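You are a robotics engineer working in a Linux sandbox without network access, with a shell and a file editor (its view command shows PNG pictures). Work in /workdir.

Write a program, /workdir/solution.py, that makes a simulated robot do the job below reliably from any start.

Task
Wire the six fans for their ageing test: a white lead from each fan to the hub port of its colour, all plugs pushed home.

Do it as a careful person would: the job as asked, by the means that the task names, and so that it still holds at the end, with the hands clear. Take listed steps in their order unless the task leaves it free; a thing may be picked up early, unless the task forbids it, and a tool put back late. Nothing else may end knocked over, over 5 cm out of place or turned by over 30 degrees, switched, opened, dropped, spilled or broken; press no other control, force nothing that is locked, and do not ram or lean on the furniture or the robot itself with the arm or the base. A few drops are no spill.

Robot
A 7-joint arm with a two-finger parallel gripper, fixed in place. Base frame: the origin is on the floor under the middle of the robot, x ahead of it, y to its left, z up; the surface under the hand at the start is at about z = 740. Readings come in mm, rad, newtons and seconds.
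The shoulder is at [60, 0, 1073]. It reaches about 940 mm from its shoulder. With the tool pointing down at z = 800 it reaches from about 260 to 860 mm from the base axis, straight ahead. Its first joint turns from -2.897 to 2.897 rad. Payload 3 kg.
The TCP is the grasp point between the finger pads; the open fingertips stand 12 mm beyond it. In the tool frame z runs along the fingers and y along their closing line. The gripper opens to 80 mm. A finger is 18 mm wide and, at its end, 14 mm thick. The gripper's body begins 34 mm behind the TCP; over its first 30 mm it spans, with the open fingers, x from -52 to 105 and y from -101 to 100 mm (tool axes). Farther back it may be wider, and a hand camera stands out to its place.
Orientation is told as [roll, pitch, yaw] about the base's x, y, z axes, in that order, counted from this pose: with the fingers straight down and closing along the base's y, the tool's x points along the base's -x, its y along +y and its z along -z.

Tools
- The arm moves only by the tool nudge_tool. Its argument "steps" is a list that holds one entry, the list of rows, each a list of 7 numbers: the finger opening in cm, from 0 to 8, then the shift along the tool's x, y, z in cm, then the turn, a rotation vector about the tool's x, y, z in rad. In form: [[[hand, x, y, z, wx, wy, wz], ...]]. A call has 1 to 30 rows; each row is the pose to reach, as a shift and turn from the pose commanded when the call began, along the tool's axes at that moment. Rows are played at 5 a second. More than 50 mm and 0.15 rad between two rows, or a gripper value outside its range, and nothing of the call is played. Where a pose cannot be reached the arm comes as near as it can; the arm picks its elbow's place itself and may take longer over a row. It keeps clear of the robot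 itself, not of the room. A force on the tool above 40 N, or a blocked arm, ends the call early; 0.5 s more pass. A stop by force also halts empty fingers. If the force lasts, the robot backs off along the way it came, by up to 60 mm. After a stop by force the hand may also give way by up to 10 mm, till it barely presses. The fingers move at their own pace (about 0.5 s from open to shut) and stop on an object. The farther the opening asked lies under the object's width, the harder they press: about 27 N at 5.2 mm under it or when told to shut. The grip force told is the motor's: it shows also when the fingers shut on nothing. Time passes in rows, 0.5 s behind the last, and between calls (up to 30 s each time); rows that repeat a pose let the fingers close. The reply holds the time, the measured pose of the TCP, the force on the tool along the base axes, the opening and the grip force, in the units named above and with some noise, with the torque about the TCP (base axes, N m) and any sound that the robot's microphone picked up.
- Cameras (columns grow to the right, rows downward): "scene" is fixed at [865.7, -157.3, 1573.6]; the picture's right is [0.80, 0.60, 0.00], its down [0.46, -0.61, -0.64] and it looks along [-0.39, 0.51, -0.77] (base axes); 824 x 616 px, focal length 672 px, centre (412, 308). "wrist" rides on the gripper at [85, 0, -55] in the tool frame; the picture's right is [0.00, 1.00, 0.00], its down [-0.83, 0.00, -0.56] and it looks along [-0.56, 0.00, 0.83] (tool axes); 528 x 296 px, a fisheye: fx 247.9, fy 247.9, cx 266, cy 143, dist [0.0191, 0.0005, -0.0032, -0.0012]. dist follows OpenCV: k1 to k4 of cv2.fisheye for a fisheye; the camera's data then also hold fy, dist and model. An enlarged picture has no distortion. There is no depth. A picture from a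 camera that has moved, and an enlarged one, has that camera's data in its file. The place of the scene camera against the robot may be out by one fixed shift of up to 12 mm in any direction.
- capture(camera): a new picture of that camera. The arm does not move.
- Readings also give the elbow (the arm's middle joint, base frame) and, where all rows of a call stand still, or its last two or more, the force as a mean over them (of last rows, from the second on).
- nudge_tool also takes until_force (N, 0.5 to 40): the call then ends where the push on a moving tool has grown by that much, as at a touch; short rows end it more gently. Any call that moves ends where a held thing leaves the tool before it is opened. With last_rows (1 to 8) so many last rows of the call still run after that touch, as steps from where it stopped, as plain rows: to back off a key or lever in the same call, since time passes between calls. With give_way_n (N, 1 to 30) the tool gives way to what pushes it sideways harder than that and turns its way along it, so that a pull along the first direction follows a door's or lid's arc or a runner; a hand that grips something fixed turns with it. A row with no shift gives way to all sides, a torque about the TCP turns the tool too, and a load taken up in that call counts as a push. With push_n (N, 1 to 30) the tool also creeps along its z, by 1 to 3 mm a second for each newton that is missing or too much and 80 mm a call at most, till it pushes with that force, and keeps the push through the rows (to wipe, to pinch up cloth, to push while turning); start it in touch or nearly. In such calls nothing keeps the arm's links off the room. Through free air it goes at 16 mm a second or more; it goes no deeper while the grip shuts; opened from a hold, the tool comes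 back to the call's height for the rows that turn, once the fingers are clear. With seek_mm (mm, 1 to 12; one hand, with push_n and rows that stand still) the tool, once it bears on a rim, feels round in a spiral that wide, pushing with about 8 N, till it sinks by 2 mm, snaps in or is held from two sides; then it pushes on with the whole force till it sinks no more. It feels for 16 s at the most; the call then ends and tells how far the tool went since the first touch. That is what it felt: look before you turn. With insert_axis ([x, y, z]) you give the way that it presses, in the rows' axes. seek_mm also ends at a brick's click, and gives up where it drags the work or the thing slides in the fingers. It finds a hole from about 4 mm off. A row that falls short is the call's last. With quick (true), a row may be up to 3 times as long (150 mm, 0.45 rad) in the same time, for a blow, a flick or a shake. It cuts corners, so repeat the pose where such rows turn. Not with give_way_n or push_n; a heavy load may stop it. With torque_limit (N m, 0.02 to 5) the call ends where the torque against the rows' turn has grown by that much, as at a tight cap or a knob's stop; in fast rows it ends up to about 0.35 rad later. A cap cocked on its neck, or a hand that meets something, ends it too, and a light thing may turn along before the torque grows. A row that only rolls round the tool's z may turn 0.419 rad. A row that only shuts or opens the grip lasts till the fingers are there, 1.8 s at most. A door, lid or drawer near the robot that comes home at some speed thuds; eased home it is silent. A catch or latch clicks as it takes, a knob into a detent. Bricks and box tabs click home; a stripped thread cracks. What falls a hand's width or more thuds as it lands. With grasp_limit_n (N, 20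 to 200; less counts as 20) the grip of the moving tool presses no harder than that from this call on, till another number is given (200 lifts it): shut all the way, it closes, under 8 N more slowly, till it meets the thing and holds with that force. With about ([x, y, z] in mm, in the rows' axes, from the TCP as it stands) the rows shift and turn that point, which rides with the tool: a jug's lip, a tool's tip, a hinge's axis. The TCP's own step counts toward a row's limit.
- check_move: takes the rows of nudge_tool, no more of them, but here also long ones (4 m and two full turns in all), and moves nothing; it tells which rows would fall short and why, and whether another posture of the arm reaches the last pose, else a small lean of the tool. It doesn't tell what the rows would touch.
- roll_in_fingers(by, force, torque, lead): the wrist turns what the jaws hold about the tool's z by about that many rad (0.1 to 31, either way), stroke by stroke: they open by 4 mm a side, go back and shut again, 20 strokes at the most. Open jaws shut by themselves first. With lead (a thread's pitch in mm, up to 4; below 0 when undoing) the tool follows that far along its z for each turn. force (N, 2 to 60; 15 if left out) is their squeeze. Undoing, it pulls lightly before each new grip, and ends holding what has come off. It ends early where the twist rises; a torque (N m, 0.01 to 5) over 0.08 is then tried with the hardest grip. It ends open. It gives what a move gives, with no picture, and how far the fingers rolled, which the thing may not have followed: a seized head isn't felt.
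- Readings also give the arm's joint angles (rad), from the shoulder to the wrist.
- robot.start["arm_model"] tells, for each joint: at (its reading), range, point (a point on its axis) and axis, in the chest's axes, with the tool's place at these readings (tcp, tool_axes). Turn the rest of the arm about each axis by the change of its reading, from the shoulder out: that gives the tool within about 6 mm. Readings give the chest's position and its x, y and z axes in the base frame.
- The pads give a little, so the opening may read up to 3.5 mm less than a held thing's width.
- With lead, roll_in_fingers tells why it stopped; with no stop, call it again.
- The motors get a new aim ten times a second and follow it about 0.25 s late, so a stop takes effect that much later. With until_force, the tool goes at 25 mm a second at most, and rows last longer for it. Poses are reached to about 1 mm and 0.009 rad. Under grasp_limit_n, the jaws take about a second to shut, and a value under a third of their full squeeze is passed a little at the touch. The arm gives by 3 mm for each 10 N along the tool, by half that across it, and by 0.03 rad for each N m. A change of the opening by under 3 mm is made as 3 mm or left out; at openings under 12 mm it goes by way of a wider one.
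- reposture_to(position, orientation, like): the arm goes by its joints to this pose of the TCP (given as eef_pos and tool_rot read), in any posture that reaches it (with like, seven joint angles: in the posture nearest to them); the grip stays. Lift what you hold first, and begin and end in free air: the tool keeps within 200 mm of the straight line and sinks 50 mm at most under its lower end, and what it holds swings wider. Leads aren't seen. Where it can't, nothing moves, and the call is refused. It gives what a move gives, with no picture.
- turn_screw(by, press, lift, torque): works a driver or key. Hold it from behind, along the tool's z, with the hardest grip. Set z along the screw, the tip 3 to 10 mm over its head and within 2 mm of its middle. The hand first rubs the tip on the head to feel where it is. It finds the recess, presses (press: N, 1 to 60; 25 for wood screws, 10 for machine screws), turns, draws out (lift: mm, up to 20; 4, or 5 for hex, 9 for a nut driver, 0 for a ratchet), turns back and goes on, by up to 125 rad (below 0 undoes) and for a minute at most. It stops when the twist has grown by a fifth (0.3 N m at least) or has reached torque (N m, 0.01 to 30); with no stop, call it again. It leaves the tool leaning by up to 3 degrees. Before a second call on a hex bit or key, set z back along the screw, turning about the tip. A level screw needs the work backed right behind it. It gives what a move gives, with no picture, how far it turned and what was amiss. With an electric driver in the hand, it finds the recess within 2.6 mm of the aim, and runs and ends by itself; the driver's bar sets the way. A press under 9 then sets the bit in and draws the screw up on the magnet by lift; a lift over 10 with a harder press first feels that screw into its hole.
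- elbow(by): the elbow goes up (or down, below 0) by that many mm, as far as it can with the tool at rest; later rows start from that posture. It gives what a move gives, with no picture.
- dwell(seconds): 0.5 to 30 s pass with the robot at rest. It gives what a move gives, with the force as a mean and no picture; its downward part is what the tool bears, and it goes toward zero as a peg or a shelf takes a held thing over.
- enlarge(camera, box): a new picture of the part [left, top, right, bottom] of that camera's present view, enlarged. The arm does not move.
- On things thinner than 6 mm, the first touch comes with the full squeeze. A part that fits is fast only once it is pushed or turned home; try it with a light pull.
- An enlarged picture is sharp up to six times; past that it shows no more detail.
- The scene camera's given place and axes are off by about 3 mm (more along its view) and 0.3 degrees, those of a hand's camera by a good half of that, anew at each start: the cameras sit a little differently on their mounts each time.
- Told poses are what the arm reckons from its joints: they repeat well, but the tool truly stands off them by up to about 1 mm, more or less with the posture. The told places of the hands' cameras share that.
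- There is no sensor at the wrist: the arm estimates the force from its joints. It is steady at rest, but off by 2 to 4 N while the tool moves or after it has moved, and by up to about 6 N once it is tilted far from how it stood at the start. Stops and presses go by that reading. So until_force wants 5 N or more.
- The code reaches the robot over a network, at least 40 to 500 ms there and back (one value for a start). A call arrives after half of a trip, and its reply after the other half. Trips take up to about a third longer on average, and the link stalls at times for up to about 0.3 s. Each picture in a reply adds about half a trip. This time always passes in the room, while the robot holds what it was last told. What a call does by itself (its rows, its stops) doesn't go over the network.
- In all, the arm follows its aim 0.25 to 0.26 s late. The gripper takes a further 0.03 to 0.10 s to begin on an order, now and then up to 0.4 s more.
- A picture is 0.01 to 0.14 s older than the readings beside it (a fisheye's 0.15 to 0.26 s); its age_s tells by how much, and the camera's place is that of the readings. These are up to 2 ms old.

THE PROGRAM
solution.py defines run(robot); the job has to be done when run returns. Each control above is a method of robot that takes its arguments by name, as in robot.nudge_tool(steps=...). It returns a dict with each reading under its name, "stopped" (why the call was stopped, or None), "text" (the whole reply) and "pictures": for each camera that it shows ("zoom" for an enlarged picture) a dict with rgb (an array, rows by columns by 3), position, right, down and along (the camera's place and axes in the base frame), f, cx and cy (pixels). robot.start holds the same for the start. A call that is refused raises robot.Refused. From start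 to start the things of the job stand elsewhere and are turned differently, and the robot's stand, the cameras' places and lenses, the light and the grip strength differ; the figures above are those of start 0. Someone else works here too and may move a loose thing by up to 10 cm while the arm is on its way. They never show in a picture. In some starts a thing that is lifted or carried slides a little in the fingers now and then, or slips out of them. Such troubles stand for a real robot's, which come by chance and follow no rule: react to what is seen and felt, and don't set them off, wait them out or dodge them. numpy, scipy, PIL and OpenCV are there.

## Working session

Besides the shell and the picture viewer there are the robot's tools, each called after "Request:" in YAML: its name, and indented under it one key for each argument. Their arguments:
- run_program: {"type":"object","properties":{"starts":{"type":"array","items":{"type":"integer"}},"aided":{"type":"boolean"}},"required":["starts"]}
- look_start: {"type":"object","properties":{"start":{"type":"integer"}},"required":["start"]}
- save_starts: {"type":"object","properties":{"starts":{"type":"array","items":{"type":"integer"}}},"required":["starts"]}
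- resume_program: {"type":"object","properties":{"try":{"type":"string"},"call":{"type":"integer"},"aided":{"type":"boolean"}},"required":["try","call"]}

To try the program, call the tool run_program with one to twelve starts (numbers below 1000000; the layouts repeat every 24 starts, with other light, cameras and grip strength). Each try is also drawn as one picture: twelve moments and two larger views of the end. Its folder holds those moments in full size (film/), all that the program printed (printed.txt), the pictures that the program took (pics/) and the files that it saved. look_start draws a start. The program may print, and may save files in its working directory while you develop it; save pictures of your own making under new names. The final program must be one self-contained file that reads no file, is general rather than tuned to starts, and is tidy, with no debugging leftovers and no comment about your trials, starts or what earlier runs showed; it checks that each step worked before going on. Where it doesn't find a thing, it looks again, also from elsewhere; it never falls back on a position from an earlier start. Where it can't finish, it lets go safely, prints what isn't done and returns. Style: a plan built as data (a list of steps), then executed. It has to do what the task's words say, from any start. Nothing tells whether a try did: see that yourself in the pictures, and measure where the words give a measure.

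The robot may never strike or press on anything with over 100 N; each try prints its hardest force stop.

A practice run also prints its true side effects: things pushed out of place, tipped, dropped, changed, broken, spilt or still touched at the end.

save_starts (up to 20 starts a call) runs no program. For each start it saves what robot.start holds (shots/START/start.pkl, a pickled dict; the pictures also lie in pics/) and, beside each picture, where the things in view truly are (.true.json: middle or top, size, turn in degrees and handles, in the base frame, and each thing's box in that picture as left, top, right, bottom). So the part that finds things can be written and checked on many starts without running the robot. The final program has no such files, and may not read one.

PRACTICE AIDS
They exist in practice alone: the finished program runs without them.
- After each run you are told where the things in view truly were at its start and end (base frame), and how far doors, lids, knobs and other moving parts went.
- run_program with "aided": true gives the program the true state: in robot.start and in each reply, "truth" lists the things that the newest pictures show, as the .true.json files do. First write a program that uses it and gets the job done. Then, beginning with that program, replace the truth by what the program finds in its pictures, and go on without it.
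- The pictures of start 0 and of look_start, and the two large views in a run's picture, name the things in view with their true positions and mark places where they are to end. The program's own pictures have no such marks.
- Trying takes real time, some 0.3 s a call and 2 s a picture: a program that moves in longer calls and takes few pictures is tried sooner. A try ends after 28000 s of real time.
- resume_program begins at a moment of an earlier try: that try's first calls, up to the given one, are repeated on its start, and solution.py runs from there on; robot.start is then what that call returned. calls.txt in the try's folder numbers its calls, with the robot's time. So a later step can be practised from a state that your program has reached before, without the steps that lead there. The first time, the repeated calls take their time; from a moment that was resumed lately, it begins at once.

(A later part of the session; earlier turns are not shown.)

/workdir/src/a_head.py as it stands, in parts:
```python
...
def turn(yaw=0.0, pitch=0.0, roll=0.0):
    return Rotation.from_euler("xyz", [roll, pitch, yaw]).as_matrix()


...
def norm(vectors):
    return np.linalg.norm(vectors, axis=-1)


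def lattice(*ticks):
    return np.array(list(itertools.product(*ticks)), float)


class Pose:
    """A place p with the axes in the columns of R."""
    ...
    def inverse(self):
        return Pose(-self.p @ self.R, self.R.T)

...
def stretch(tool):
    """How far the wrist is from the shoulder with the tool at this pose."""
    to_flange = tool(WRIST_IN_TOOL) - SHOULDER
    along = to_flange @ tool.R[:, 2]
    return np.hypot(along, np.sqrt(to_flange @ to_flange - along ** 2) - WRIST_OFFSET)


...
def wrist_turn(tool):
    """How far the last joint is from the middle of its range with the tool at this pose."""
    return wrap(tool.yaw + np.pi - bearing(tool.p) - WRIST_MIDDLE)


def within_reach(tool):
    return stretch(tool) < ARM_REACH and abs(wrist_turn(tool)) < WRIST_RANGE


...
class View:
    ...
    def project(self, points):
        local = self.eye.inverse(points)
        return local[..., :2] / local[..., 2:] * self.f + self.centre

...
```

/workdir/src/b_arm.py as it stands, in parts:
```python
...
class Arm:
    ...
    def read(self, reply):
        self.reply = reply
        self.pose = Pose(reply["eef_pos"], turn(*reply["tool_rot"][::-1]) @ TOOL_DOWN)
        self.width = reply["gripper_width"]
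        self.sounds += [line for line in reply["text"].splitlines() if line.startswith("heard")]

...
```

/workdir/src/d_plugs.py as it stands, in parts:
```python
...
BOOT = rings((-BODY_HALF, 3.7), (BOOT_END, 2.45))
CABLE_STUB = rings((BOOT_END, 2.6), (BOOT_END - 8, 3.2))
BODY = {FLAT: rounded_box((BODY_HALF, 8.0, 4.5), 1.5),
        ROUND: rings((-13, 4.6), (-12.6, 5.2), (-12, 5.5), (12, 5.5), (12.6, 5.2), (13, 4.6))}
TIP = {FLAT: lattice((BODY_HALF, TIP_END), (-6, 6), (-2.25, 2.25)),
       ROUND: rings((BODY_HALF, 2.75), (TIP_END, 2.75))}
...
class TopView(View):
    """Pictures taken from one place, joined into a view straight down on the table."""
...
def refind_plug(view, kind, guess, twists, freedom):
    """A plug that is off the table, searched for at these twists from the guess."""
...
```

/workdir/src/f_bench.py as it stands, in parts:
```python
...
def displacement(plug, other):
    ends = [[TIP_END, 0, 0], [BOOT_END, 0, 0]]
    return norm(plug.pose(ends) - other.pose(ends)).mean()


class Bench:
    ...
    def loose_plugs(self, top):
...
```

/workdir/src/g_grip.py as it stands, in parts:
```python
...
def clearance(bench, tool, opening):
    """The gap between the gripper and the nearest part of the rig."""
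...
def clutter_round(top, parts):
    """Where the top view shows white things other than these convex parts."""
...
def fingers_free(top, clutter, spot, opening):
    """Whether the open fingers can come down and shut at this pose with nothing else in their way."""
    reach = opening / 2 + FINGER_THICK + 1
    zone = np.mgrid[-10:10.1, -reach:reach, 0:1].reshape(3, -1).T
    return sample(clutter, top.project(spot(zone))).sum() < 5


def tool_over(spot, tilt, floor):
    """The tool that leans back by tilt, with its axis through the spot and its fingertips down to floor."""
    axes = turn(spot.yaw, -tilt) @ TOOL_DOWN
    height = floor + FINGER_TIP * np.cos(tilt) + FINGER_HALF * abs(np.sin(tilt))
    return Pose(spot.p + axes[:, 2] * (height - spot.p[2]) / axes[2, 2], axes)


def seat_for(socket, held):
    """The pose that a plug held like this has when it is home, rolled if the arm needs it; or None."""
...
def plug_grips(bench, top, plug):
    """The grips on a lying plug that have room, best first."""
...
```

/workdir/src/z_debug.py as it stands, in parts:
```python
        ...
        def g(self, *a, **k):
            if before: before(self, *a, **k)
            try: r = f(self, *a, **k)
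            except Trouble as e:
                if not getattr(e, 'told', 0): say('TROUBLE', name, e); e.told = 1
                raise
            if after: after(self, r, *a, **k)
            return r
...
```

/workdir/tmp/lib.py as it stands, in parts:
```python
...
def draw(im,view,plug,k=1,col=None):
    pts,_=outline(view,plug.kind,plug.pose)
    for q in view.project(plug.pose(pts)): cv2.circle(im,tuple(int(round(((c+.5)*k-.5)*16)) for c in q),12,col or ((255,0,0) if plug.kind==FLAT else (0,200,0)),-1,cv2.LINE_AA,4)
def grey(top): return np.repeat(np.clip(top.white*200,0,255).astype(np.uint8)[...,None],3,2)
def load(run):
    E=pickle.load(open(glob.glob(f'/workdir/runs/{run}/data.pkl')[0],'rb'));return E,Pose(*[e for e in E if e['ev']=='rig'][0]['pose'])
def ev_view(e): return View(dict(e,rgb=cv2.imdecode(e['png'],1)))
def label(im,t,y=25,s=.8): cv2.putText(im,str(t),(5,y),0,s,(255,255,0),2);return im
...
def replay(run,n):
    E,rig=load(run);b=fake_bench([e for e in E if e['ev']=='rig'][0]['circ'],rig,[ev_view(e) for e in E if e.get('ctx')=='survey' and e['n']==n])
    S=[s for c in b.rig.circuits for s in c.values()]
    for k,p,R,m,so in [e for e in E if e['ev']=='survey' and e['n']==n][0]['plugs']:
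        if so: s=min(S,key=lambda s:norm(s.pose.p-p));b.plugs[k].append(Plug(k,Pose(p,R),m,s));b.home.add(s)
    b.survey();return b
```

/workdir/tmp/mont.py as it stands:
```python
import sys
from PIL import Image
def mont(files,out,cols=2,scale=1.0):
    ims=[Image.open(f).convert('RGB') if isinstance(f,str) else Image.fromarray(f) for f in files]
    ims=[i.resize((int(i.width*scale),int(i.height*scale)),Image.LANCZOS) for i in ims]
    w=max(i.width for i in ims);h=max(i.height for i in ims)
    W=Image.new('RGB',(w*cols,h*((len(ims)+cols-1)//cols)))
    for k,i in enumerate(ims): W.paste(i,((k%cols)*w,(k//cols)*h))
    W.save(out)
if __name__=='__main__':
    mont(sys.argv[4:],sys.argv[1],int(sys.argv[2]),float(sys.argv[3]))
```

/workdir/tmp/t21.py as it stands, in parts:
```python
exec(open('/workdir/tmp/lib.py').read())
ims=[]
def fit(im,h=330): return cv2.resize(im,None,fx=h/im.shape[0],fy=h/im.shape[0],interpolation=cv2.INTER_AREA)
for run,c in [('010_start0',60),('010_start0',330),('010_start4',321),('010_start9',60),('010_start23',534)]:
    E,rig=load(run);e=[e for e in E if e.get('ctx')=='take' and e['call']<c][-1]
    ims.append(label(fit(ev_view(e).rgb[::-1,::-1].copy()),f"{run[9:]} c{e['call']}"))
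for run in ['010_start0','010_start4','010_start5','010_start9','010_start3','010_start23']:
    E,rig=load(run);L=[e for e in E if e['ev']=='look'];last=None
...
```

View /workdir/tmp/a.png

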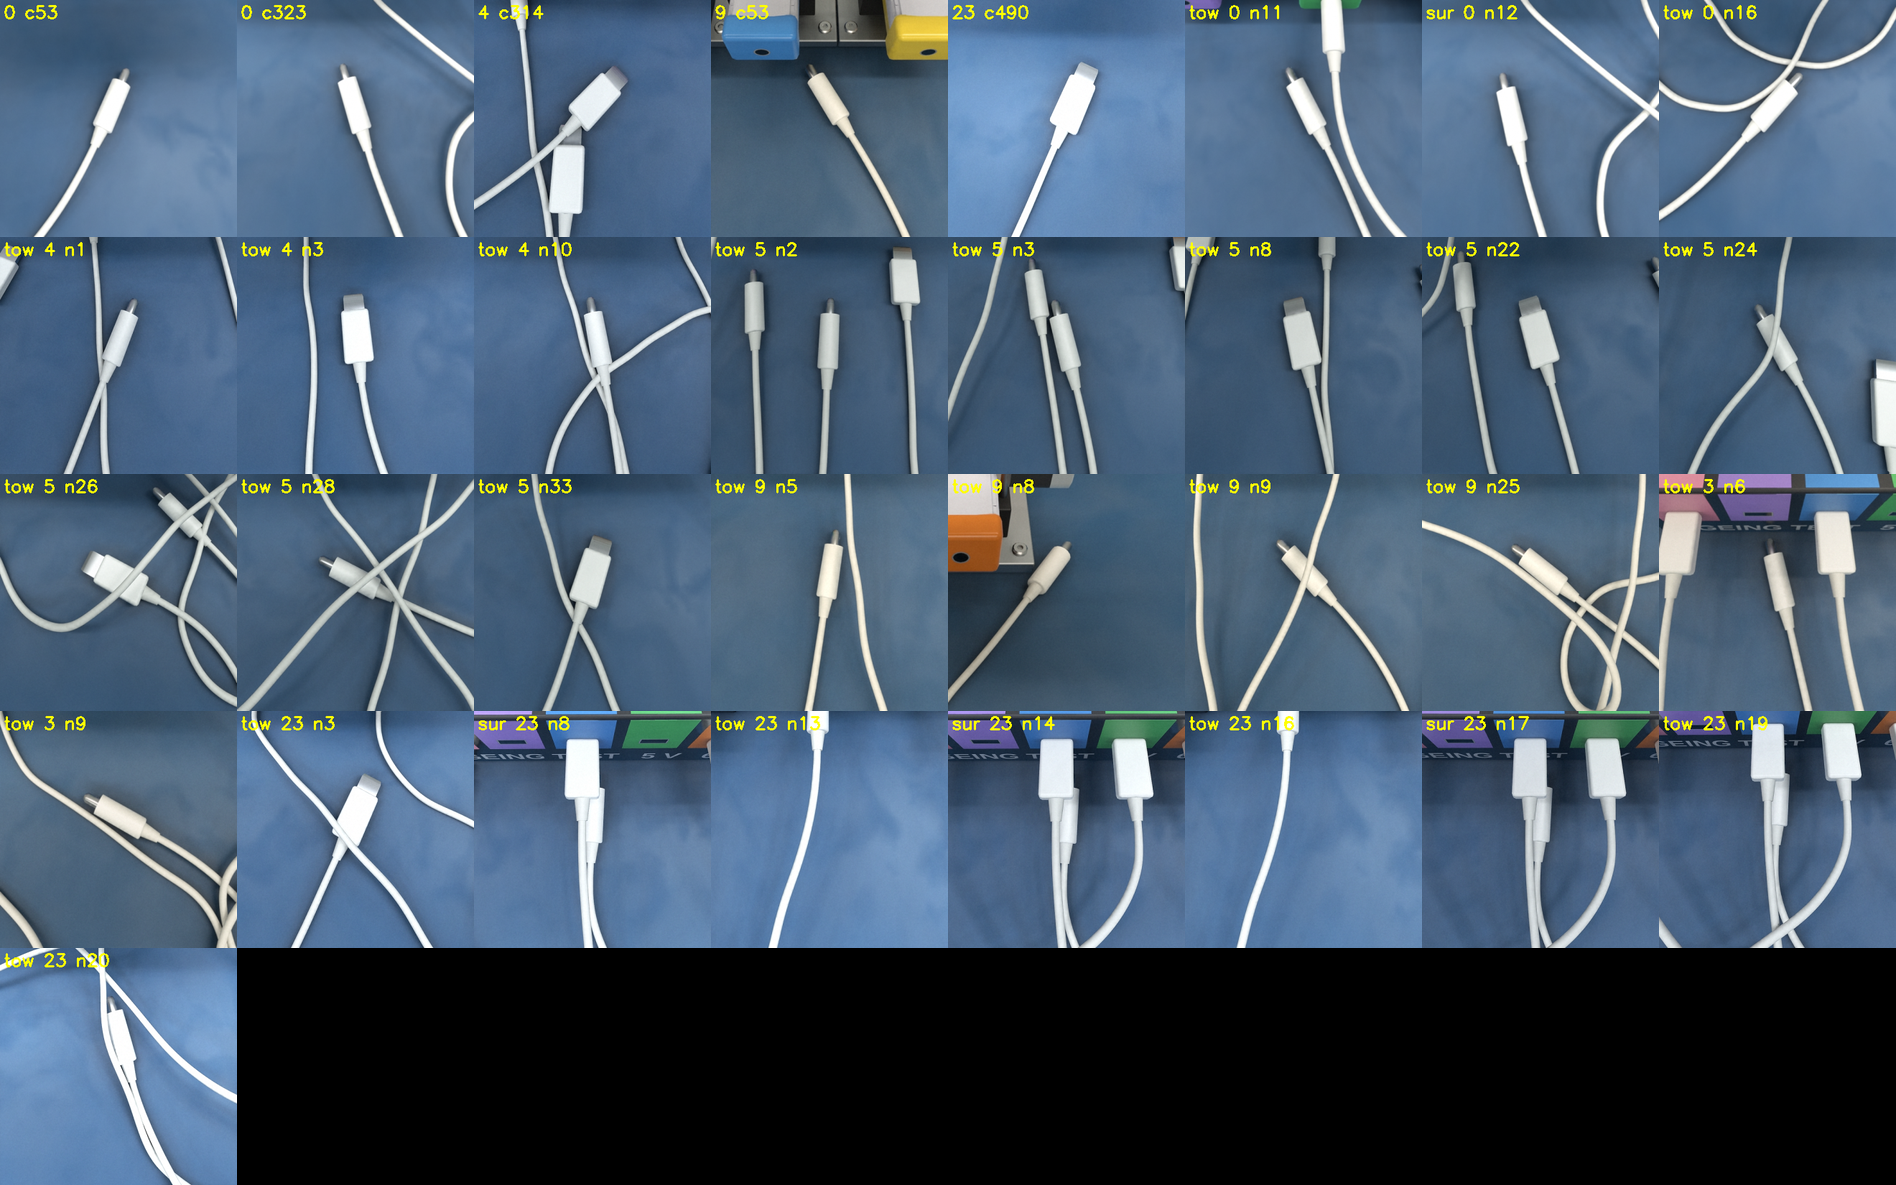

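```bash
cd /workdir && cat > tmp/t22.py <<'E'
exec(open('/workdir/tmp/lib.py').read())
ims=[]
for run,n in [('010_start5',2),('010_start5',22),('010_start0',12),('010_start0',13),('010_start9',2)]:
    E,rig=load(run);b=replay(run,n);e=[e for e in E if e.get('ctx')=='take' and e['n']==n][0];v=ev_view(e)
    m=rig.inverse(v.eye.p)[:2]+[15,0];top=TopView([v],rig,m-55,m+55,.25);im=grey(top)
    so=[s for c in b.rig.circuits for s in c.values() if norm(s.pose.p-e['socket'][2])<1][0]
    for p in b.loose_plugs(top):
        draw(im,top,p);G=list(plug_grips(b,top,p));q=min(b.plugs[p.kind],key=lambda q:displacement(p,q))
        print(run,n,p.kind,rig.inverse(p.pose.p).round(1),round(p.match,2),'survey',rig.inverse(q.pose.p).round(1),round(q.match,2),len(G),sum(bool(seat_for(so,g.held)) for g in G),[round(stretch(so.pose@Pose([-13,0,0])@g.held.inverse)) for g in G[:40:5]])
    ims.append(np.rot90(im).copy())
E
python tmp/t22.py; cat src/c_rig.py | sed -n 1,129p
```

```text
010_start5 2 round [-98.3  72.3   5.7] 0.96 survey [-98.2  71.2   5.5] 1.0 0 0 []
010_start5 2 round [-115.9   28.     5.7] 0.96 survey [-115.8   26.8    5.5] 1.0 0 0 []
010_start5 2 flat [-83.1 -18.5   4.4] 0.75 survey [-82.8 -20.2   4.4] 0.93 320 320 [611, 611, 614, 605, 608, 590, 605, 576]
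010_start5 22 flat [-157.  -212.1    4.6] 0.93 survey [-157.6 -213.8    4.5] 0.96 0 0 []
010_start5 22 round [-128.1 -166.3    5.8] 0.88 survey [-128.3 -167.6    5.5] 0.87 112 112 [647, 647, 647, 602, 629, 632, 616, 649]
010_start0 12 round [-145.2  240.3    5.8] 0.92 survey [-138.9  225.6    5.5] 0.99 320 320 [651, 651, 654, 645, 648, 631, 645, 618]
010_start0 13 round [-146.1  243.3    5.8] 0.92 survey [-145.6  243.7    5.6] 0.96 320 320 [651, 651, 654, 645, 648, 631, 645, 618]
010_start9 2 round [ -10.9 -202.4    5.9] 0.94 survey [ -12.5 -202.8    5.6] 0.96 3 3 [599]

# ---------------------------------------------------------------- finding the rig

def spot_hub(view, around, radius, yaws, scale):
    """The best match for the row of coloured labels on the hub's black top: score, rig pose."""
    count, pitch = int(2 * radius / scale), int(round(PORT_PITCH / scale))
    best = 0.0, None
    for yaw in yaws:
        plane = Pose(around + HUB_HEIGHT * UP, turn(yaw)) @ Pose([-radius, -radius, 0])
        rgb, covered = view.flatten(plane, scale, (count, count))
        light = np.log(rgb.astype(np.float32) + 30)
        light[~covered] = np.nan
        box = np.ones(int(24 / scale) | 1, np.float32)
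        mean = cv2.sepFilter2D(light, -1, box / len(box), box / len(box))
        red, green, blue = cv2.split(mean)
        value, tint = np.maximum(np.maximum(red, green), blue), (red - green) + 1j * (green - blue)
        behind = int(round(32 / scale))
        contrast = np.minimum(value[:, :-behind] - value[:, behind:], 1.2)
        change = np.minimum(abs(tint[pitch:] - tint[:-pitch]), 0.8)[:, :-behind]
        rows = count - 5 * pitch
        score = np.nan_to_num(np.min([contrast[k * pitch:][:rows] for k in range(6)], 0)
                              * np.mean([change[k * pitch:][:rows] for k in range(5)], 0))
        row, column = np.unravel_index(score.argmax(), score.shape)
        if score[row, column] > best[0]:
            origin = [column * scale - 16, row * scale + 2.5 * PORT_PITCH, -HUB_HEIGHT]
            best = score[row, column], plane @ Pose(origin)
    return best


def spot_holes(view, middle, half_width, scale):
    """The sockets seen round this pose on the rig's front: (match, kind, place, colour) each."""
    half_height = 18
    plane = middle @ Pose([0, -half_width, -half_height], np.roll(np.eye(3), 1, 0))
    rgb, _ = view.flatten(plane, scale, (int(2 * half_width / scale), int(2 * half_height / scale)))
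    vivid = 2.0 * rgb.max(2).astype(np.float32) - rgb.min(2)
    y, z = np.meshgrid(*(scale * np.arange(-round(half / scale), round(half / scale) + 1) for half in (11, 7)))
    outside = {FLAT: np.maximum(abs(y) - 7.0, abs(z) - 3.2), ROUND: np.hypot(y, z) - 3.7}
    holes = []
    for kind, distance in outside.items():
        template = np.clip(distance / 0.8 + 0.5, 0, 1).astype(np.float32)
        match = cv2.matchTemplate(vivid, template, cv2.TM_CCOEFF_NORMED)
        peaks = (match == ndimage.maximum_filter(match, int(15 / scale))) & (match > 0.65)
        for row, column in np.argwhere(peaks):
            surround = rgb[row:row + len(y), column:column + len(y[0])][distance > 1].astype(float)
            colour = np.median(surround, 0)
            even = np.percentile(norm(surround - colour), 85) < 0.25 * norm(colour)
            if even and np.ptp(colour) > 0.12 * colour.max() + 5:
                place = plane([column * scale + y.max(), row * scale + z.max(), 0])
                holes.append((match[row, column], kind, place, colour))
    return [hole for hole in holes
            if not any(other[0] > hole[0] and norm(other[2] - hole[2]) < 20 for other in holes)]


def hue(colour):
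    red, green, blue = colour
    return np.arctan2(np.sqrt(3) * (green - blue), 2 * red - green - blue)


def colour_name(colour):
    names = {"orange": 28, "yellow": 55, "green": 130, "blue": 210, "purple": 265, "pink": 340}
    return min(names, key=lambda name: abs(wrap(hue(colour) - np.radians(names[name]))))


Socket = namedtuple("Socket", "kind colour pose")
Rig = namedtuple("Rig", "pose circuits")


def measure_rig(arm, guess):
    """Look closely at the hub and both rows of fans; a circuit is {FLAT: port, ROUND: fan}."""
    def look_at_row(rig, side, kind, count):
        for back, aside, height in ((120, 0, 175), (135, 25, 200), (110, -25, 165)):
            arm.reach(camera_pose(rig([-back, 0.9 * side + aside, height]), rig.yaw, CAMERA_LEAN))
            middle = rig @ Pose([0, side, SOCKET_HEIGHT])
            view = arm.look(middle([[0, -130, 0], [0, 130, 0]]))
            holes = [hole for hole in spot_holes(view, middle, 135, 0.2) if hole[1] == kind]
            if len(holes) == count:
                holes.sort(key=lambda hole: hole[2] @ rig.R[:, 1])
                return view, np.array([hole[2] for hole in holes]), [hole[3] for hole in holes]
        raise Trouble(f"cannot make out the {kind} sockets")

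    view, ports, port_colours = look_at_row(guess, 0, FLAT, 6)
    ports = np.array([view.slide(port, ports.mean(0), UP) for port in ports])
    step = np.polyfit(np.arange(6), ports, 1)[0]
    ports = view.eye.p + (ports - view.eye.p) * PORT_PITCH / norm(step)
    rig = Pose(ports.mean(0) - SOCKET_HEIGHT * UP, turn(np.arctan2(-step[0], step[1])))
    fans, fan_colours = [], []
    for side in (-250, 250):
        view, places, colours = look_at_row(rig, side, ROUND, 3)
        fans += [view.slide(place, ports.mean(0), UP) for place in places]
        fan_colours += colours
    apart = np.array([[abs(wrap(hue(fan) - hue(port))) for port in port_colours] for fan in fan_colours])
    pairs = linear_sum_assignment(apart ** 2)
    if apart[pairs].max() > 0.5:
        raise Trouble("the fans' colours do not match the hub's")
    circuits = []
    for fan, port in zip(*pairs):
        name = colour_name(fan_colours[fan])
        circuits.append({FLAT: Socket(FLAT, name, Pose(ports[port], rig.R)),
                         ROUND: Socket(ROUND, name, Pose(fans[fan], rig.R))})
    return Rig(rig, circuits)


def overviews(arm):
    """Pictures in which to search for the hub: the scene's, then the wrist's all round."""
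    yield View(arm.robot.start["pictures"]["scene"])
    for yaw in np.clip(bearing(arm.pose.p) + np.array([0.0, 0.7, -0.7, -1.4, 1.4]), -1.6, 1.6):
        ahead = Pose(NOMINAL_TABLE * UP, turn(yaw))
        arm.reach(camera_pose(ahead([450, 0, 480]), yaw, 0.5))
        yield arm.look(ahead(lattice((450, 900), (-380, 380), (HUB_HEIGHT,))))
        yield View(arm.robot.capture(camera="scene")["pictures"]["scene"])


def find_rig(arm):
    for view in overviews(arm):
        yaws = np.radians(np.arange(-120, 121, 4))
        score, guess = spot_hub(view, np.array([400, 0, NOMINAL_TABLE]), 950, yaws, 4.0)
        if score < 0.1:
            continue
        try:
            arm.reach(camera_pose(guess([-220, 0, 450]), guess.yaw, 0.35))
            arm.calibrate()
            view = arm.look(guess(lattice((-70, 110), (-190, 190), (HUB_HEIGHT,))))
            score, guess = spot_hub(view, guess.p, 200, guess.yaw + np.radians(np.arange(-8, 9)), 2.0)
            if score > 0.1:
                return measure_rig(arm, guess)
        except Trouble as trouble:
            print(f"Looking for the hub again: {trouble}.")
    raise Trouble("the hub and the fans were not found")
```

```bash
cd /workdir && cat >> tmp/t22.py <<'E'
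    p=min(b.loose_plugs(top),key=lambda p:norm(rig.inverse(p.pose.p)[:2]-m))
    parts = BODY[p.kind], TIP[p.kind], BOOT, CABLE_STUB
    cl = clutter_round(top, [p.pose(part) for part in parts]);sp=Pose(p.pose([-3,0,0]),turn(p.pose.yaw));t=tool_over(sp,.1,741)
    print('   free',fingers_free(top,cl,sp,23),'reach',within_reach(t),stretch(t),wrist_turn(t),'clear',clearance(b,t,23),np.degrees(p.pose.yaw-rig.yaw))
    ims[-1][np.rot90(cl)>0,2]=0
mont(ims,'tmp/a.png',5,.7)
E
python tmp/t22.py | grep free
```

```text
   free False reach True 526.1757543331357 -0.6540356642178997 clear 59.154267138407256 -2.542771871134765
   free False reach True 579.2244040289738 0.06781737120170295 clear 85.14837779691506 17.317446590506744
   free True reach True 506.73314621725456 -0.7456069060982791 clear 65.64362645453146 16.78168647621266
   free True reach True 506.62874648431244 -0.7186487465263318 clear 66.0553323840059 18.618030793945728
   free True reach True 648.7441280991001 0.00986138870255937 clear 0.0 30.533207017898036
```

View /workdir/tmp/a.png

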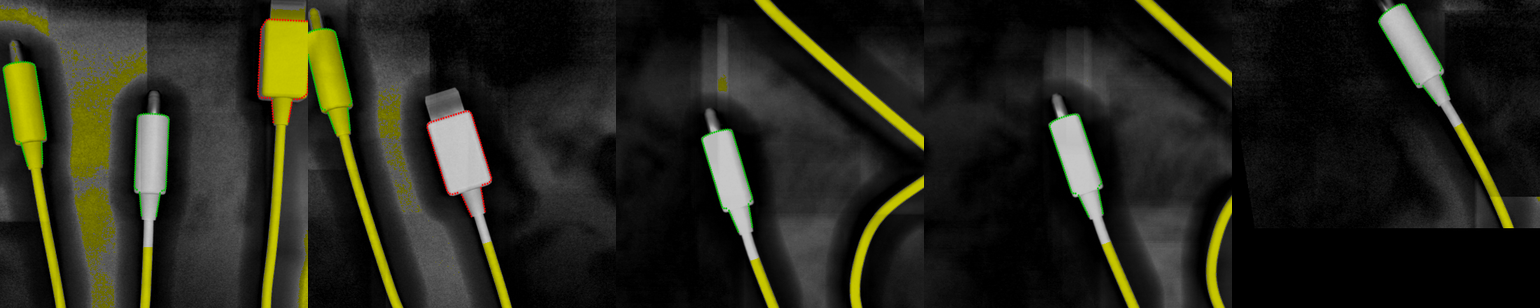

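```bash
cd /workdir && cat > tmp/t23.py <<'E'
exec(open('/workdir/tmp/lib.py').read())
ims=[]
def fit(im,h=300): return cv2.resize(im,None,fx=h/im.shape[0],fy=h/im.shape[0],interpolation=cv2.INTER_AREA)
for run in ['010_start5']:
    E,rig=load(run)
    for e in E:
        if e.get('ctx')=='check_seat' and e['n'] in (28,30):
            v=ev_view(e);k,c,p=e['socket'];seat=Pose(p,rig.R)@Pose([-13,0,0])
            s=refind_plug(v,k,seat,lattice(range(-9, 4), range(-2, 3), *[(0,)] * 4),(3, 1, 0.3, 0.02, 0.03, 0.03))
            print(e['n'],k,c,seat.inverse(s.pose.p).round(1),round(s.match,2))
            im=v.rgb.copy();draw(im,v,s)
            if e['n']==28: ims.append(label(fit(im[::-1,::-1].copy()),f"{k} {c}"))
mont(ims,'tmp/a.png',9,.7)
E
python tmp/t23.py; grep -h 'until_force tcp.*stopped' runs/010_*/log.txt runs/009_*/log.txt| awk '{print $0}' | cut -c28-62 | head -0; for r in runs/010_start*; do echo $r $(head -1 $r/log.txt | cut -c15-36) $(grep 'until_force tcp.*stopped' $r/log.txt | sed -e 's/.*tcp \[\([^]]*\)\].*/\1;/'); done; cat runs/010_start5/printed.txt | tail -3; ls runs/010_start5/pics | head -5
```

```text
28 round yellow [1.  0.1 0.1] 0.92
28 round blue [1.  0.3 0. ] 0.96
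28 flat yellow [-2.2 -1.6  0.2] 0.92
28 flat green [-4.3  2.2  0. ] 0.19
28 flat blue [0.  0.2 0.1] 0.92
28 flat purple [0.  0.2 0.1] 0.92
28 flat pink [-0.2  0.2  0.1] 0.92
28 round pink [-2.6  0.7 -0. ] 0.97
28 round purple [0.9 0.3 0.1] 0.96
30 round pink [0.  0.2 0.1] 0.93
30 round yellow [0.9 0.2 0.1] 0.93
30 round blue [1.  0.4 0. ] 0.96
30 flat yellow [-2.2 -1.4  0.2] 0.92
30 flat blue [ 0.3 -0.1  0.1] 0.92
30 flat purple [0.4 0.3 0.1] 0.92
30 flat pink [-0.   0.1  0.1] 0.92
30 round pink [0.9 0.3 0. ] 0.96
30 round purple [0.5 0.2 0. ] 0.95
runs/010_start0 [637.6 454.4 741.4] 4
runs/010_start23 [530.5 561.1 740.6] 4
runs/010_start3 [ 525.3 -566.7 741.1
runs/010_start4 [566.8 382.3 739.7] 4 -208.4 80.4 12.5; -194. -61.5 12. ; -271.4 235.4 12.2; -245.4 152.8 12.1;
runs/010_start5 [674.2 417.5 741.3] 4
runs/010_start6 [567.3 383.1 741.4] 4
runs/010_start7 [462.2 417.6 741.2] 4
runs/010_start9 [566.3 524.2 741.8] 4
TimeoutError

real 1503 s, 768 calls
000_scene.json
000_scene.png
000_wrist.json
000_wrist.png
003_zoom.json
```

View /workdir/tmp/a.png

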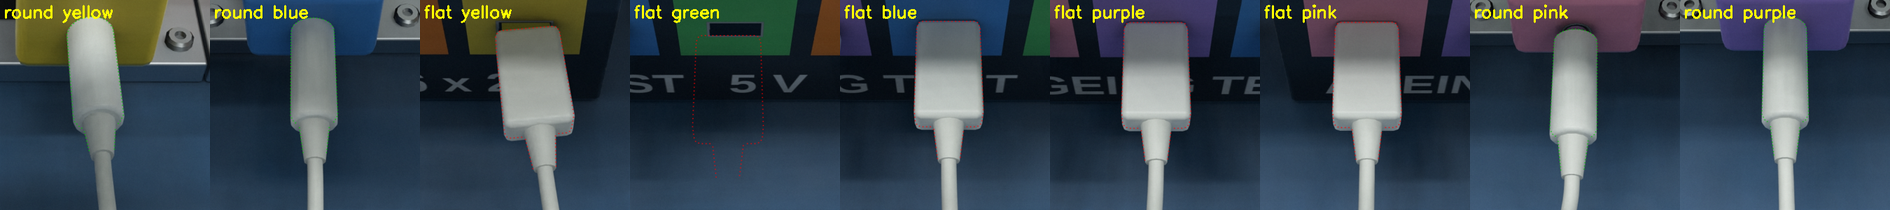

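```bash
cd /workdir && cat > tmp/t24.py <<'E'
exec(open('/workdir/tmp/lib.py').read())
for run in sys.argv[1:]:
    E,rig=load(run);out={}
    for e in E:
        if e.get('ctx')=='check_seat':
            v=ev_view(e);k,c,p=e['socket'];seat=Pose(p,rig.R)@Pose([-13,0,0])
            s=refind_plug(v,k,seat,lattice(range(-9, 4), range(-2, 3), *[(0,)] * 4),(3, 1, 0.3, 0.02, 0.03, 0.03))
            eye=Pose(p,rig.R).inverse(v.eye.p);insp=norm(eye-[-85,0,125])<5
            out.setdefault((bool(insp),k),[]).append(round(float(seat.inverse(s.pose.p)[0]),1))
    for k in sorted(out): print(run,k,*out[k])
E
python tmp/t24.py 010_start{0,7,23,4,9}; grep -h 'heard: snap' runs/010_start{0,7}/log.txt | sed -e 's/  */ /g' | cut -c25-130 | head -24
```

```text
010_start0 (False, 'flat') -0.7 -0.7 0.1 -0.1 -0.2 -0.2
010_start0 (False, 'round') -1.2 -1.1 0.0 1.2 1.1 -0.7 -1.0 -1.0
010_start0 (True, 'flat') 0.3 0.3 0.3 0.4 0.4 0.8
010_start0 (True, 'round') -0.3 1.2 1.4 1.7
010_start7 (False, 'flat') -0.1 -0.2 -0.1 -1.0 -0.6 -0.3
010_start7 (False, 'round') 0.5 0.5 0.9 0.9 0.6 0.8
010_start7 (True, 'flat') 0.3 0.4 0.3 0.5 0.5 0.4
010_start7 (True, 'round') 1.1 0.7 0.8 1.1 1.1 1.2
010_start23 (False, 'flat') -0.2 0.4 0.1 0.3 -1.0 -0.1
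010_start23 (False, 'round') 1.0 0.8 0.6 -0.3 1.4 0.5 0.6 0.5
010_start23 (True, 'flat') 0.8 0.8 0.5 0.5 0.2 0.1
010_start23 (True, 'round') 1.4 1.1 0.7 0.1
010_start4 (False, 'flat') -0.2 0.2 0.4 -0.3 -0.0
010_start4 (False, 'round') 1.4 0.5 1.6
010_start4 (True, 'flat') 0.6 0.5 0.4 -3.8
010_start4 (True, 'round') 1.5 1.5 1.1
010_start9 (False, 'flat') 0.2 0.3 -0.2 0.1 -0.3 0.1
010_start9 (False, 'round') 0.9 1.3 1.8 1.6 1.2 0.9
010_start9 (True, 'flat') -0.7 0.6 0.6 -0.8 0.6 0.5 0.4 -3.7
010_start9 (True, 'round') -0.2 1.1 1.5 1.2 1.3
lug [-12.5 -53.8 42.2] [-0.1 0.3 -0.2] miss [-4.5 0.2 0.2] F [-15.5 2.2 3.6] w 15.3 27.4 heard: snap
plug [ -11.7 -329.7 42. ] [-8.6 1.1 -0.3] miss [7.4 0.3 0.4] F [-1.6 -0.3 -1. ] w 9.9 27.2 the tool went s
e plug [ -13.7 -250.1 41.4] [0.2 0.9 0.2] miss [-7. -0. -0.4] F [-23.5 6. 5.4] w 9.6 26.8 heard: snap
e plug [-12.3 -90. 42.3] [-0.1 0.5 0.3] miss [-4.2 -0. 0.3] F [-16.8 1.9 3.7] w 15.3 27.2 heard: snap
e plug [-11.9 90.2 42. ] [-0.1 0.2 -0.1] miss [-3.9 0.2 0.1] F [-13. 0.9 2.8] w 15.3 27.4 heard: snap
e plug [-11.5 170. 42.2] [-0.1 0.2 0.1] miss [-3.8 -0. 0.2] F [-13.4 -1.1 2.4] w 9.6 26.8 heard: snap
e plug [-11.4 250.2 41.4] [ 0.2 0.3 -0.1] miss [-3.6 0.2 -0.6] F [-12.2 0.2 1. ] w 9.9 26.8 heard: snap
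e plug [-12.3 -17.9 42.8] [-0.1 0.4 0.2] miss [-4.2 0. 0.8] F [-15.6 -0.2 6. ] w 15.3 26.7 heard: snap
e plug [-12.3 53.6 41.5] [0. 0.3 0.1] miss [-4.2 -0.3 -0.5] F [-14.6 0.2 2.9] w 15.3 27.3 heard: snap
e plug [-11.6 330. 41.5] [-0. 0.1 -0. ] miss [-3.7 0.1 -0.5] F [-15.7 0. 1.7] w 9.9 27.0 heard: snap
e plug [-12.6 17.7 42.2] [ 0. 0.4 -0. ] miss [-4.5 -0.3 0.2] F [-17.8 2.2 4.4] w 15.3 27.3 heard: snap
e plug [ -12.2 -170.1 42.3] [0.2 0.3 0.2] miss [-5.4 -0.7 0.4] F [-20.4 4.2 6.1] w 9.6 26.7 heard: snap
lug [-12.7 90.5 41.7] [-0.2 0.3 0.2] miss [-4.6 0.5 -0.3] F [-16.2 -1.6 5.3] w 15.1 31.4 heard: snap
plug [-11.3 170.4 42. ] [0.1 0.3 0.2] miss [-3.8 0.6 0. ] F [-12.1 -0.4 3.5] w 9.8 31.3 heard: snap
 plug [-12.4 -90. 42.8] [ 0. 0.4 -0. ] miss [-4.3 0. 0.8] F [-15.6 -0.7 5.6] w 15.1 31.7 heard: snap
e plug [ -12.3 -249.8 42.3] [0.2 0.3 0.2] miss [-4.1 0.3 0.3] F [-13.9 1.8 4. ] w 9.8 30.8 heard: snap
e plug [-12.7 18.3 42. ] [-0.1 0.3 -0. ] miss [-4.6 0.3 -0. ] F [-16.8 0.2 4.2] w 15.1 30.8 heard: snap
e plug [ -11.7 -169.8 41.6] [-0.1 0.3 0.1] miss [-3.5 0.3 -0.4] F [-11.9 1.8 4.4] w 9.8 30.4 heard: snap
e plug [-12.5 -17.7 42.1] [ 0.1 0.3 -0.2] miss [-4.4 0.3 0.1] F [-14.8 -1.6 3.1] w 15.1 31.1 heard: snap
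e plug [-11.3 250.4 41.5] [-0. 0.1 -0.1] miss [-3.9 0.5 -0.5] F [-12.9 -1.3 1.8] w 9.8 30.9 heard: snap
e plug [-12.8 -53.9 42.2] [ 0.1 0.3 -0.1] miss [-4.8 0. 0.3] F [-18. 0.5 4.3] w 15.1 30.7 heard: snap
e plug [ -12. -329.8 42.3] [0.2 0.2 0.1] miss [-3.7 0.5 0.4] F [-13.4 4.5 4.2] w 9.8 31.3 heard: snap
e plug [-13.9 54.2 41.8] [0.2 0.5 0.2] miss [-5.8 0.3 -0.1] F [-20.4 0.3 4.6] w 15.1 30.7 heard: snap
e plug [-12. 330.4 42.6] [-0. 0.2 0.1] miss [-4.5 0.7 0.6] F [-17.7 -1.3 5.1] w 9.8 30.6 heard: snap
```

```bash
cd /workdir && cat > tmp/t25.py <<'E'
exec(open('/workdir/tmp/lib.py').read())
E,rig=load('010_start0')
L=[e for e in E if e.get('truth')]
print(len(L),[(e['ctx'],len(e['truth'])) for e in L[-30:]])
for t in [e for e in L if e['ctx']=='check_seat'][-1]['truth']: print(t)
E
python tmp/t25.py | cut -c1-900
```

```text
215 [('push_home', 16), ('check_seat', 16), ('survey', 16), ('survey', 16), ('survey', 16), ('survey', 16), ('survey', 16), ('survey', 16), ('survey', 16), ('survey', 16), ('check_seat', 16), ('check_seat', 16), ('check_seat', 16), ('check_seat', 16), ('check_seat', 16), ('check_seat', 16), ('check_seat', 16), ('check_seat', 16), ('check_seat', 16), ('check_seat', 16), ('check_seat', 16), ('check_seat', 16), ('survey', 16), ('survey', 16), ('survey', 16), ('survey', 16), ('survey', 16), ('survey', 16), ('survey', 16), ('survey', 16)]
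{'name': 'test lead', 'centre': [410.0, 513.0, 761.0], 'corners': [[575.0, 468.0, 782.0], [380.0, 663.0, 782.0], [326.0, 581.0, 751.0], [516.0, 445.0, 764.0]], 'top_z': 782.0}
{'name': 'flat plug', 'centre': [594.0, 487.0, 782.0], 'size': [16.0, 9.0, 36.0], 'yaw': -45.0, 'tilt': 90, 'foot_top_z': [777.0, 787.0]}
{'name': 'round plug', 'centre': [399.0, 682.0, 782.0], 'size': [11.0, 11.0, 36.0], 'yaw': 135.0, 'tilt': 90, 'foot_top_z': [776.0, 788.0]}
{'name': 'test lead', 'centre': [439.0, 468.0, 759.0], 'corners': [[493.0, 550.0, 782.0], [358.0, 441.0, 743.0], [380.0, 410.0, 742.0], [550.0, 494.0, 782.0]], 'top_z': 782.0}
{'name': 'flat plug', 'centre': [568.0, 512.0, 782.0], 'size': [16.0, 9.0, 36.0], 'yaw': -45.0, 'tilt': 90, 'foot_top_z': [777.0, 787.0]}
{'name': 'round plug', 'centre': [512.0, 569.0, 782.0], 'size': [11.0, 11.0, 36.0], 'yaw': -45.0, 'tilt': 90, 'foot_top_z': [776.0, 788.0]}
{'name': 'test lead', 'centre': [647.0, 255.0, 759.0], 'corners': [[677.0, 366.0, 782.0], [564.0, 255.0, 744.0], [607.0, 194.0, 743.0], [791.0, 253.0, 781.0]], 'top_z': 782.0}
{'name': 'flat plug', 'centre': [696.0, 385.0, 782.0], 'size': [16.0, 9.0, 36.0], 'yaw': -45.0, 'tilt': 90, 'foot_top_z': [777.0, 787.0]}
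{'name': 'round plug', 'centre': [809.0, 272.0, 782.0], 'size': [11.0, 11.0, 36.0], 'yaw': -45.0, 'tilt': 91, 'foot_top_z': [776.0, 788.0]}
{'name': 'test lead', 'centre': [472.0, 445.0, 762.0], 'corners': [[627.0, 417.0, 782.0], [437.0, 607.0, 782.0], [411.0, 548.0, 765.0], [472.0, 371.0, 742.0]], 'top_z': 783.0}
{'name': 'flat plug', 'centre': [645.0, 436.0, 782.0], 'size': [16.0, 9.0, 36.0], 'yaw': 135.0, 'tilt': 90, 'foot_top_z': [777.0, 787.0]}
{'name': 'round plug', 'centre': [455.0, 625.0, 782.0], 'size': [11.0, 11.0, 36.0], 'yaw': -45.0, 'tilt': 89, 'foot_top_z': [776.0, 789.0]}
{'name': 'test lead', 'centre': [591.0, 308.0, 760.0], 'corners': [[734.0, 310.0, 782.0], [601.0, 443.0, 782.0], [515.0, 294.0, 744.0], [563.0, 237.0, 745.0]], 'top_z': 782.0}
{'name': 'flat plug', 'centre': [619.0, 461.0, 782.0], 'size': [16.0, 9.0, 36.0], 'yaw': -45.0, 'tilt': 90, 'foot_top_z': [777.0, 787.0]}
{'name': 'round plug', 'centre': [752.0, 329.0, 782.0], 'size': [11.0, 11.0, 36.0], 'yaw': -45.0, 'tilt': 90, 'foot_top_z': [776.0, 788.0]}
{'name': 'test lead', 'centre': [683.0, 233.0, 759.0], 'corners': [[847.0, 197.0, 782.0], [652.0, 392.0, 782.0], [612.0, 239.0, 744.0], [759.0, 168.0, 761.0]], 'top_z': 783.0}
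```

```bash
cd /workdir && cat > tmp/t25.py <<'E'
exec(open('/workdir/tmp/lib.py').read())
ims=[]
for run in sys.argv[1:]:
    E,rig=load(run);out=[]
    for e in E:
        if e.get('ctx')=='check_seat' and e.get('truth'):
            v=ev_view(e);k,c,p=e['socket'];seat=Pose(p,rig.R)@Pose([-13,0,0])
            if norm(Pose(p,rig.R).inverse(v.eye.p)-[-85,0,125])>60 or abs(v.eye.R[2,2]+np.cos(.598))>.02: continue
            s=refind_plug(v,k,seat,lattice(range(-9, 4), range(-2, 3), *[(0,)] * 4),(3, 1, 0.3, 0.02, 0.03, 0.03))
            T=min((seat.inverse(t['centre'])+[5,0,0] for t in e['truth'] if 'plug' in t['name']),key=norm)
            out.append('%s%s %.1f/%s'%(k[0],c[:2],seat.inverse(s.pose.p)[0],'%.1f'%T[0] if norm(T)<9 else '-'))
            q=v.project(p).astype(int);h=int(v.f*13/v.eye.inverse(p)[2])
            ims.append(label(cv2.resize(v.rgb[q[1]-h:q[1]+h,q[0]-h:q[0]+h][::-1,::-1],(160,160)),out[-1],14,.5))
    print(run,*out,sep='  ')
mont(ims,'tmp/a.png',12,1)
E
python tmp/t25.py 010_start{0,23,9}
```

```text
010_start0  ror -1.0/-  rye -1.0/8.2  rbl -0.3/8.6  fye 0.3/-  for 0.3/-  fgr 0.3/-  fbl 0.4/-  fpu 0.4/-  fpi 0.8/-  rpi 1.2/-  rgr 1.4/-  rpu 1.7/-
010_start23  ror 1.4/-  rye 1.1/-  rbl 0.7/-  fye 0.8/-  for 0.8/-  fgr 0.5/-  fbl 0.5/-  fpu 0.2/-  fpi 0.1/-  rpi 0.1/-  rgr 0.6/-  rpu 0.5/-
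010_start9  rye -0.2/-  rbl 1.1/-  fye -0.7/-  for 0.6/-  fbl 0.6/-  ror 0.9/-  rye 1.5/-  rbl 1.2/-  fye -0.8/-  for 0.6/-  fgr 0.5/-  fbl 0.4/-  fpi -3.7/-  rgr 1.3/-
```

View /workdir/tmp/a.png

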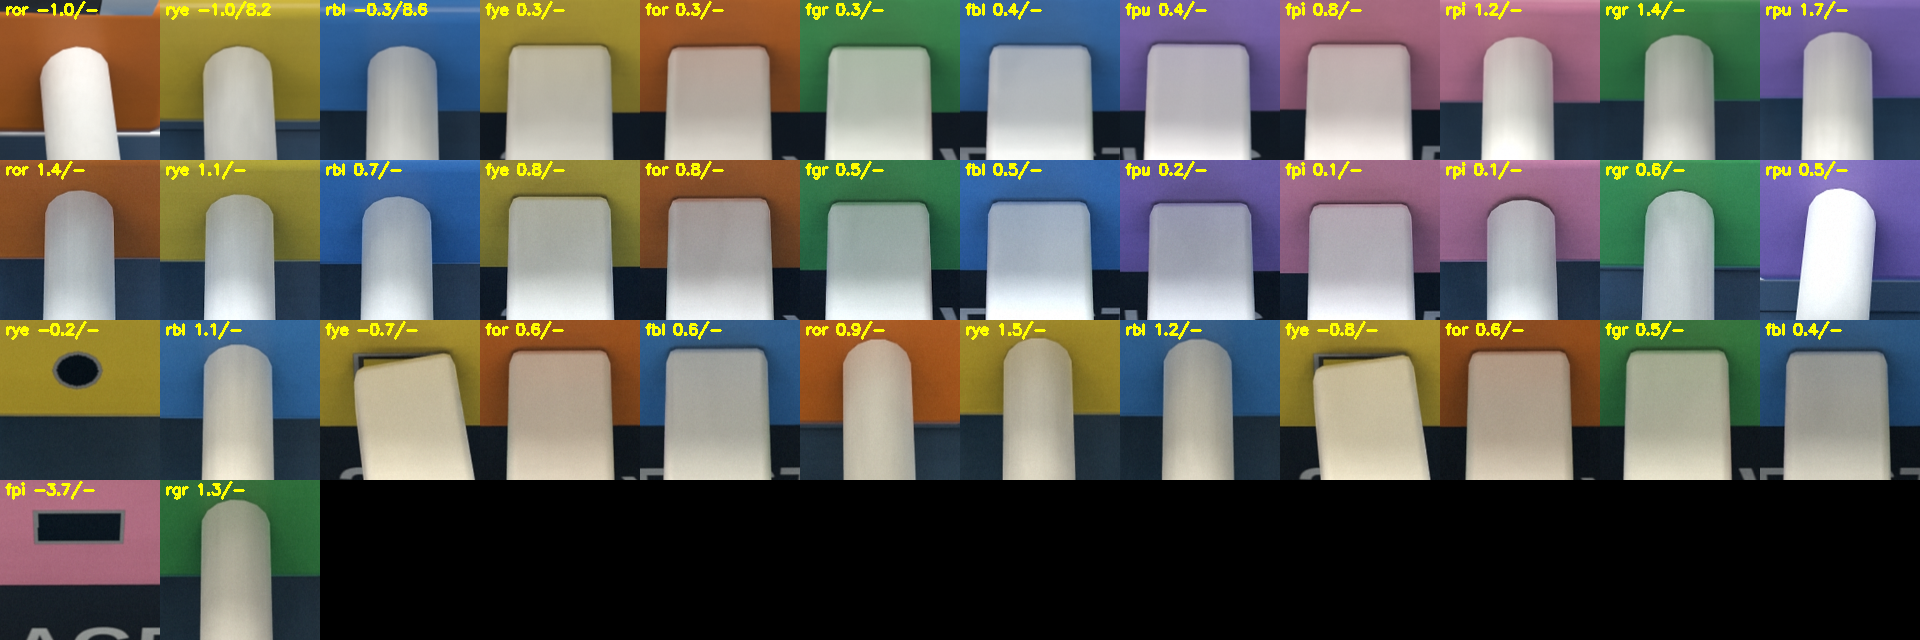

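```bash
cd /workdir && cat > tmp/t26.py <<'E'
exec(open('/workdir/tmp/lib.py').read())
ims=[]
for run,K,C in [('010_start5','flat','yellow'),('010_start5','round','pink'),('010_start9','flat','yellow'),('010_start23','round','pink')]:
    E,rig=load(run)
    for e in E:
        if e.get('ctx')=='check_seat' and e['socket'][:2]==(K,C):
            v=ev_view(e);k,c,p=e['socket'];seat=Pose(p,rig.R)@Pose([-13,0,0])
            s=refind_plug(v,k,seat,lattice(range(-9, 4), range(-2, 3), *[(0,)] * 4),(3, 1, 0.3, 0.02, 0.03, 0.1))
            t='%s c%d %.1f %.0f'%(run[9:],e['call'],seat.inverse(s.pose.p)[0],np.degrees((seat.inverse@s.pose).yaw))
            q=v.project(p).astype(int);h=int(v.f*13/v.eye.inverse(p)[2])
            ims.append(label(cv2.resize(cv2.getRectSubPix(v.rgb,(2*h,2*h),tuple(map(float,q)))[::-1,::-1],(160,160)),t,14,.5))
mont(ims,'tmp/a.png',12,1)
E
python tmp/t26.py; grep -h 'heard' runs/010_start5/log.txt | sed -e 's/  */ /g' | awk '{printf "%s ",$3; n=index($0,"heard"); print substr($0,n)}' | tr '\n' ';'; echo;  grep -h 'heard' runs/010_start9/log.txt | sed -e 's/  */ /g' | awk '{printf "%s ",$3; n=index($0,"heard"); print substr($0,n)}' | tr '\n' ';'
```

```text
c35 heard: snap;c151 heard: snap;c201 heard: snap;c337 heard: snap;c364 heard: snap;c391 heard: snap;c444 heard: snap;c494 heard: snap;c544 heard: snap;c570 heard: pop;c624 heard: pop;c629 heard: snap;c683 heard: pop;c688 heard: snap;c765 heard: snap;
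c35 heard: snap;c95 heard: snap;c122 heard: snap;c175 heard: snap;c202 heard: snap;c274 heard: pop;c343 heard: snap;c370 heard: snap;c397 heard: snap;c457 heard: snap;c484 heard: snap;c530 heard: pop;c581 heard: snap;
```

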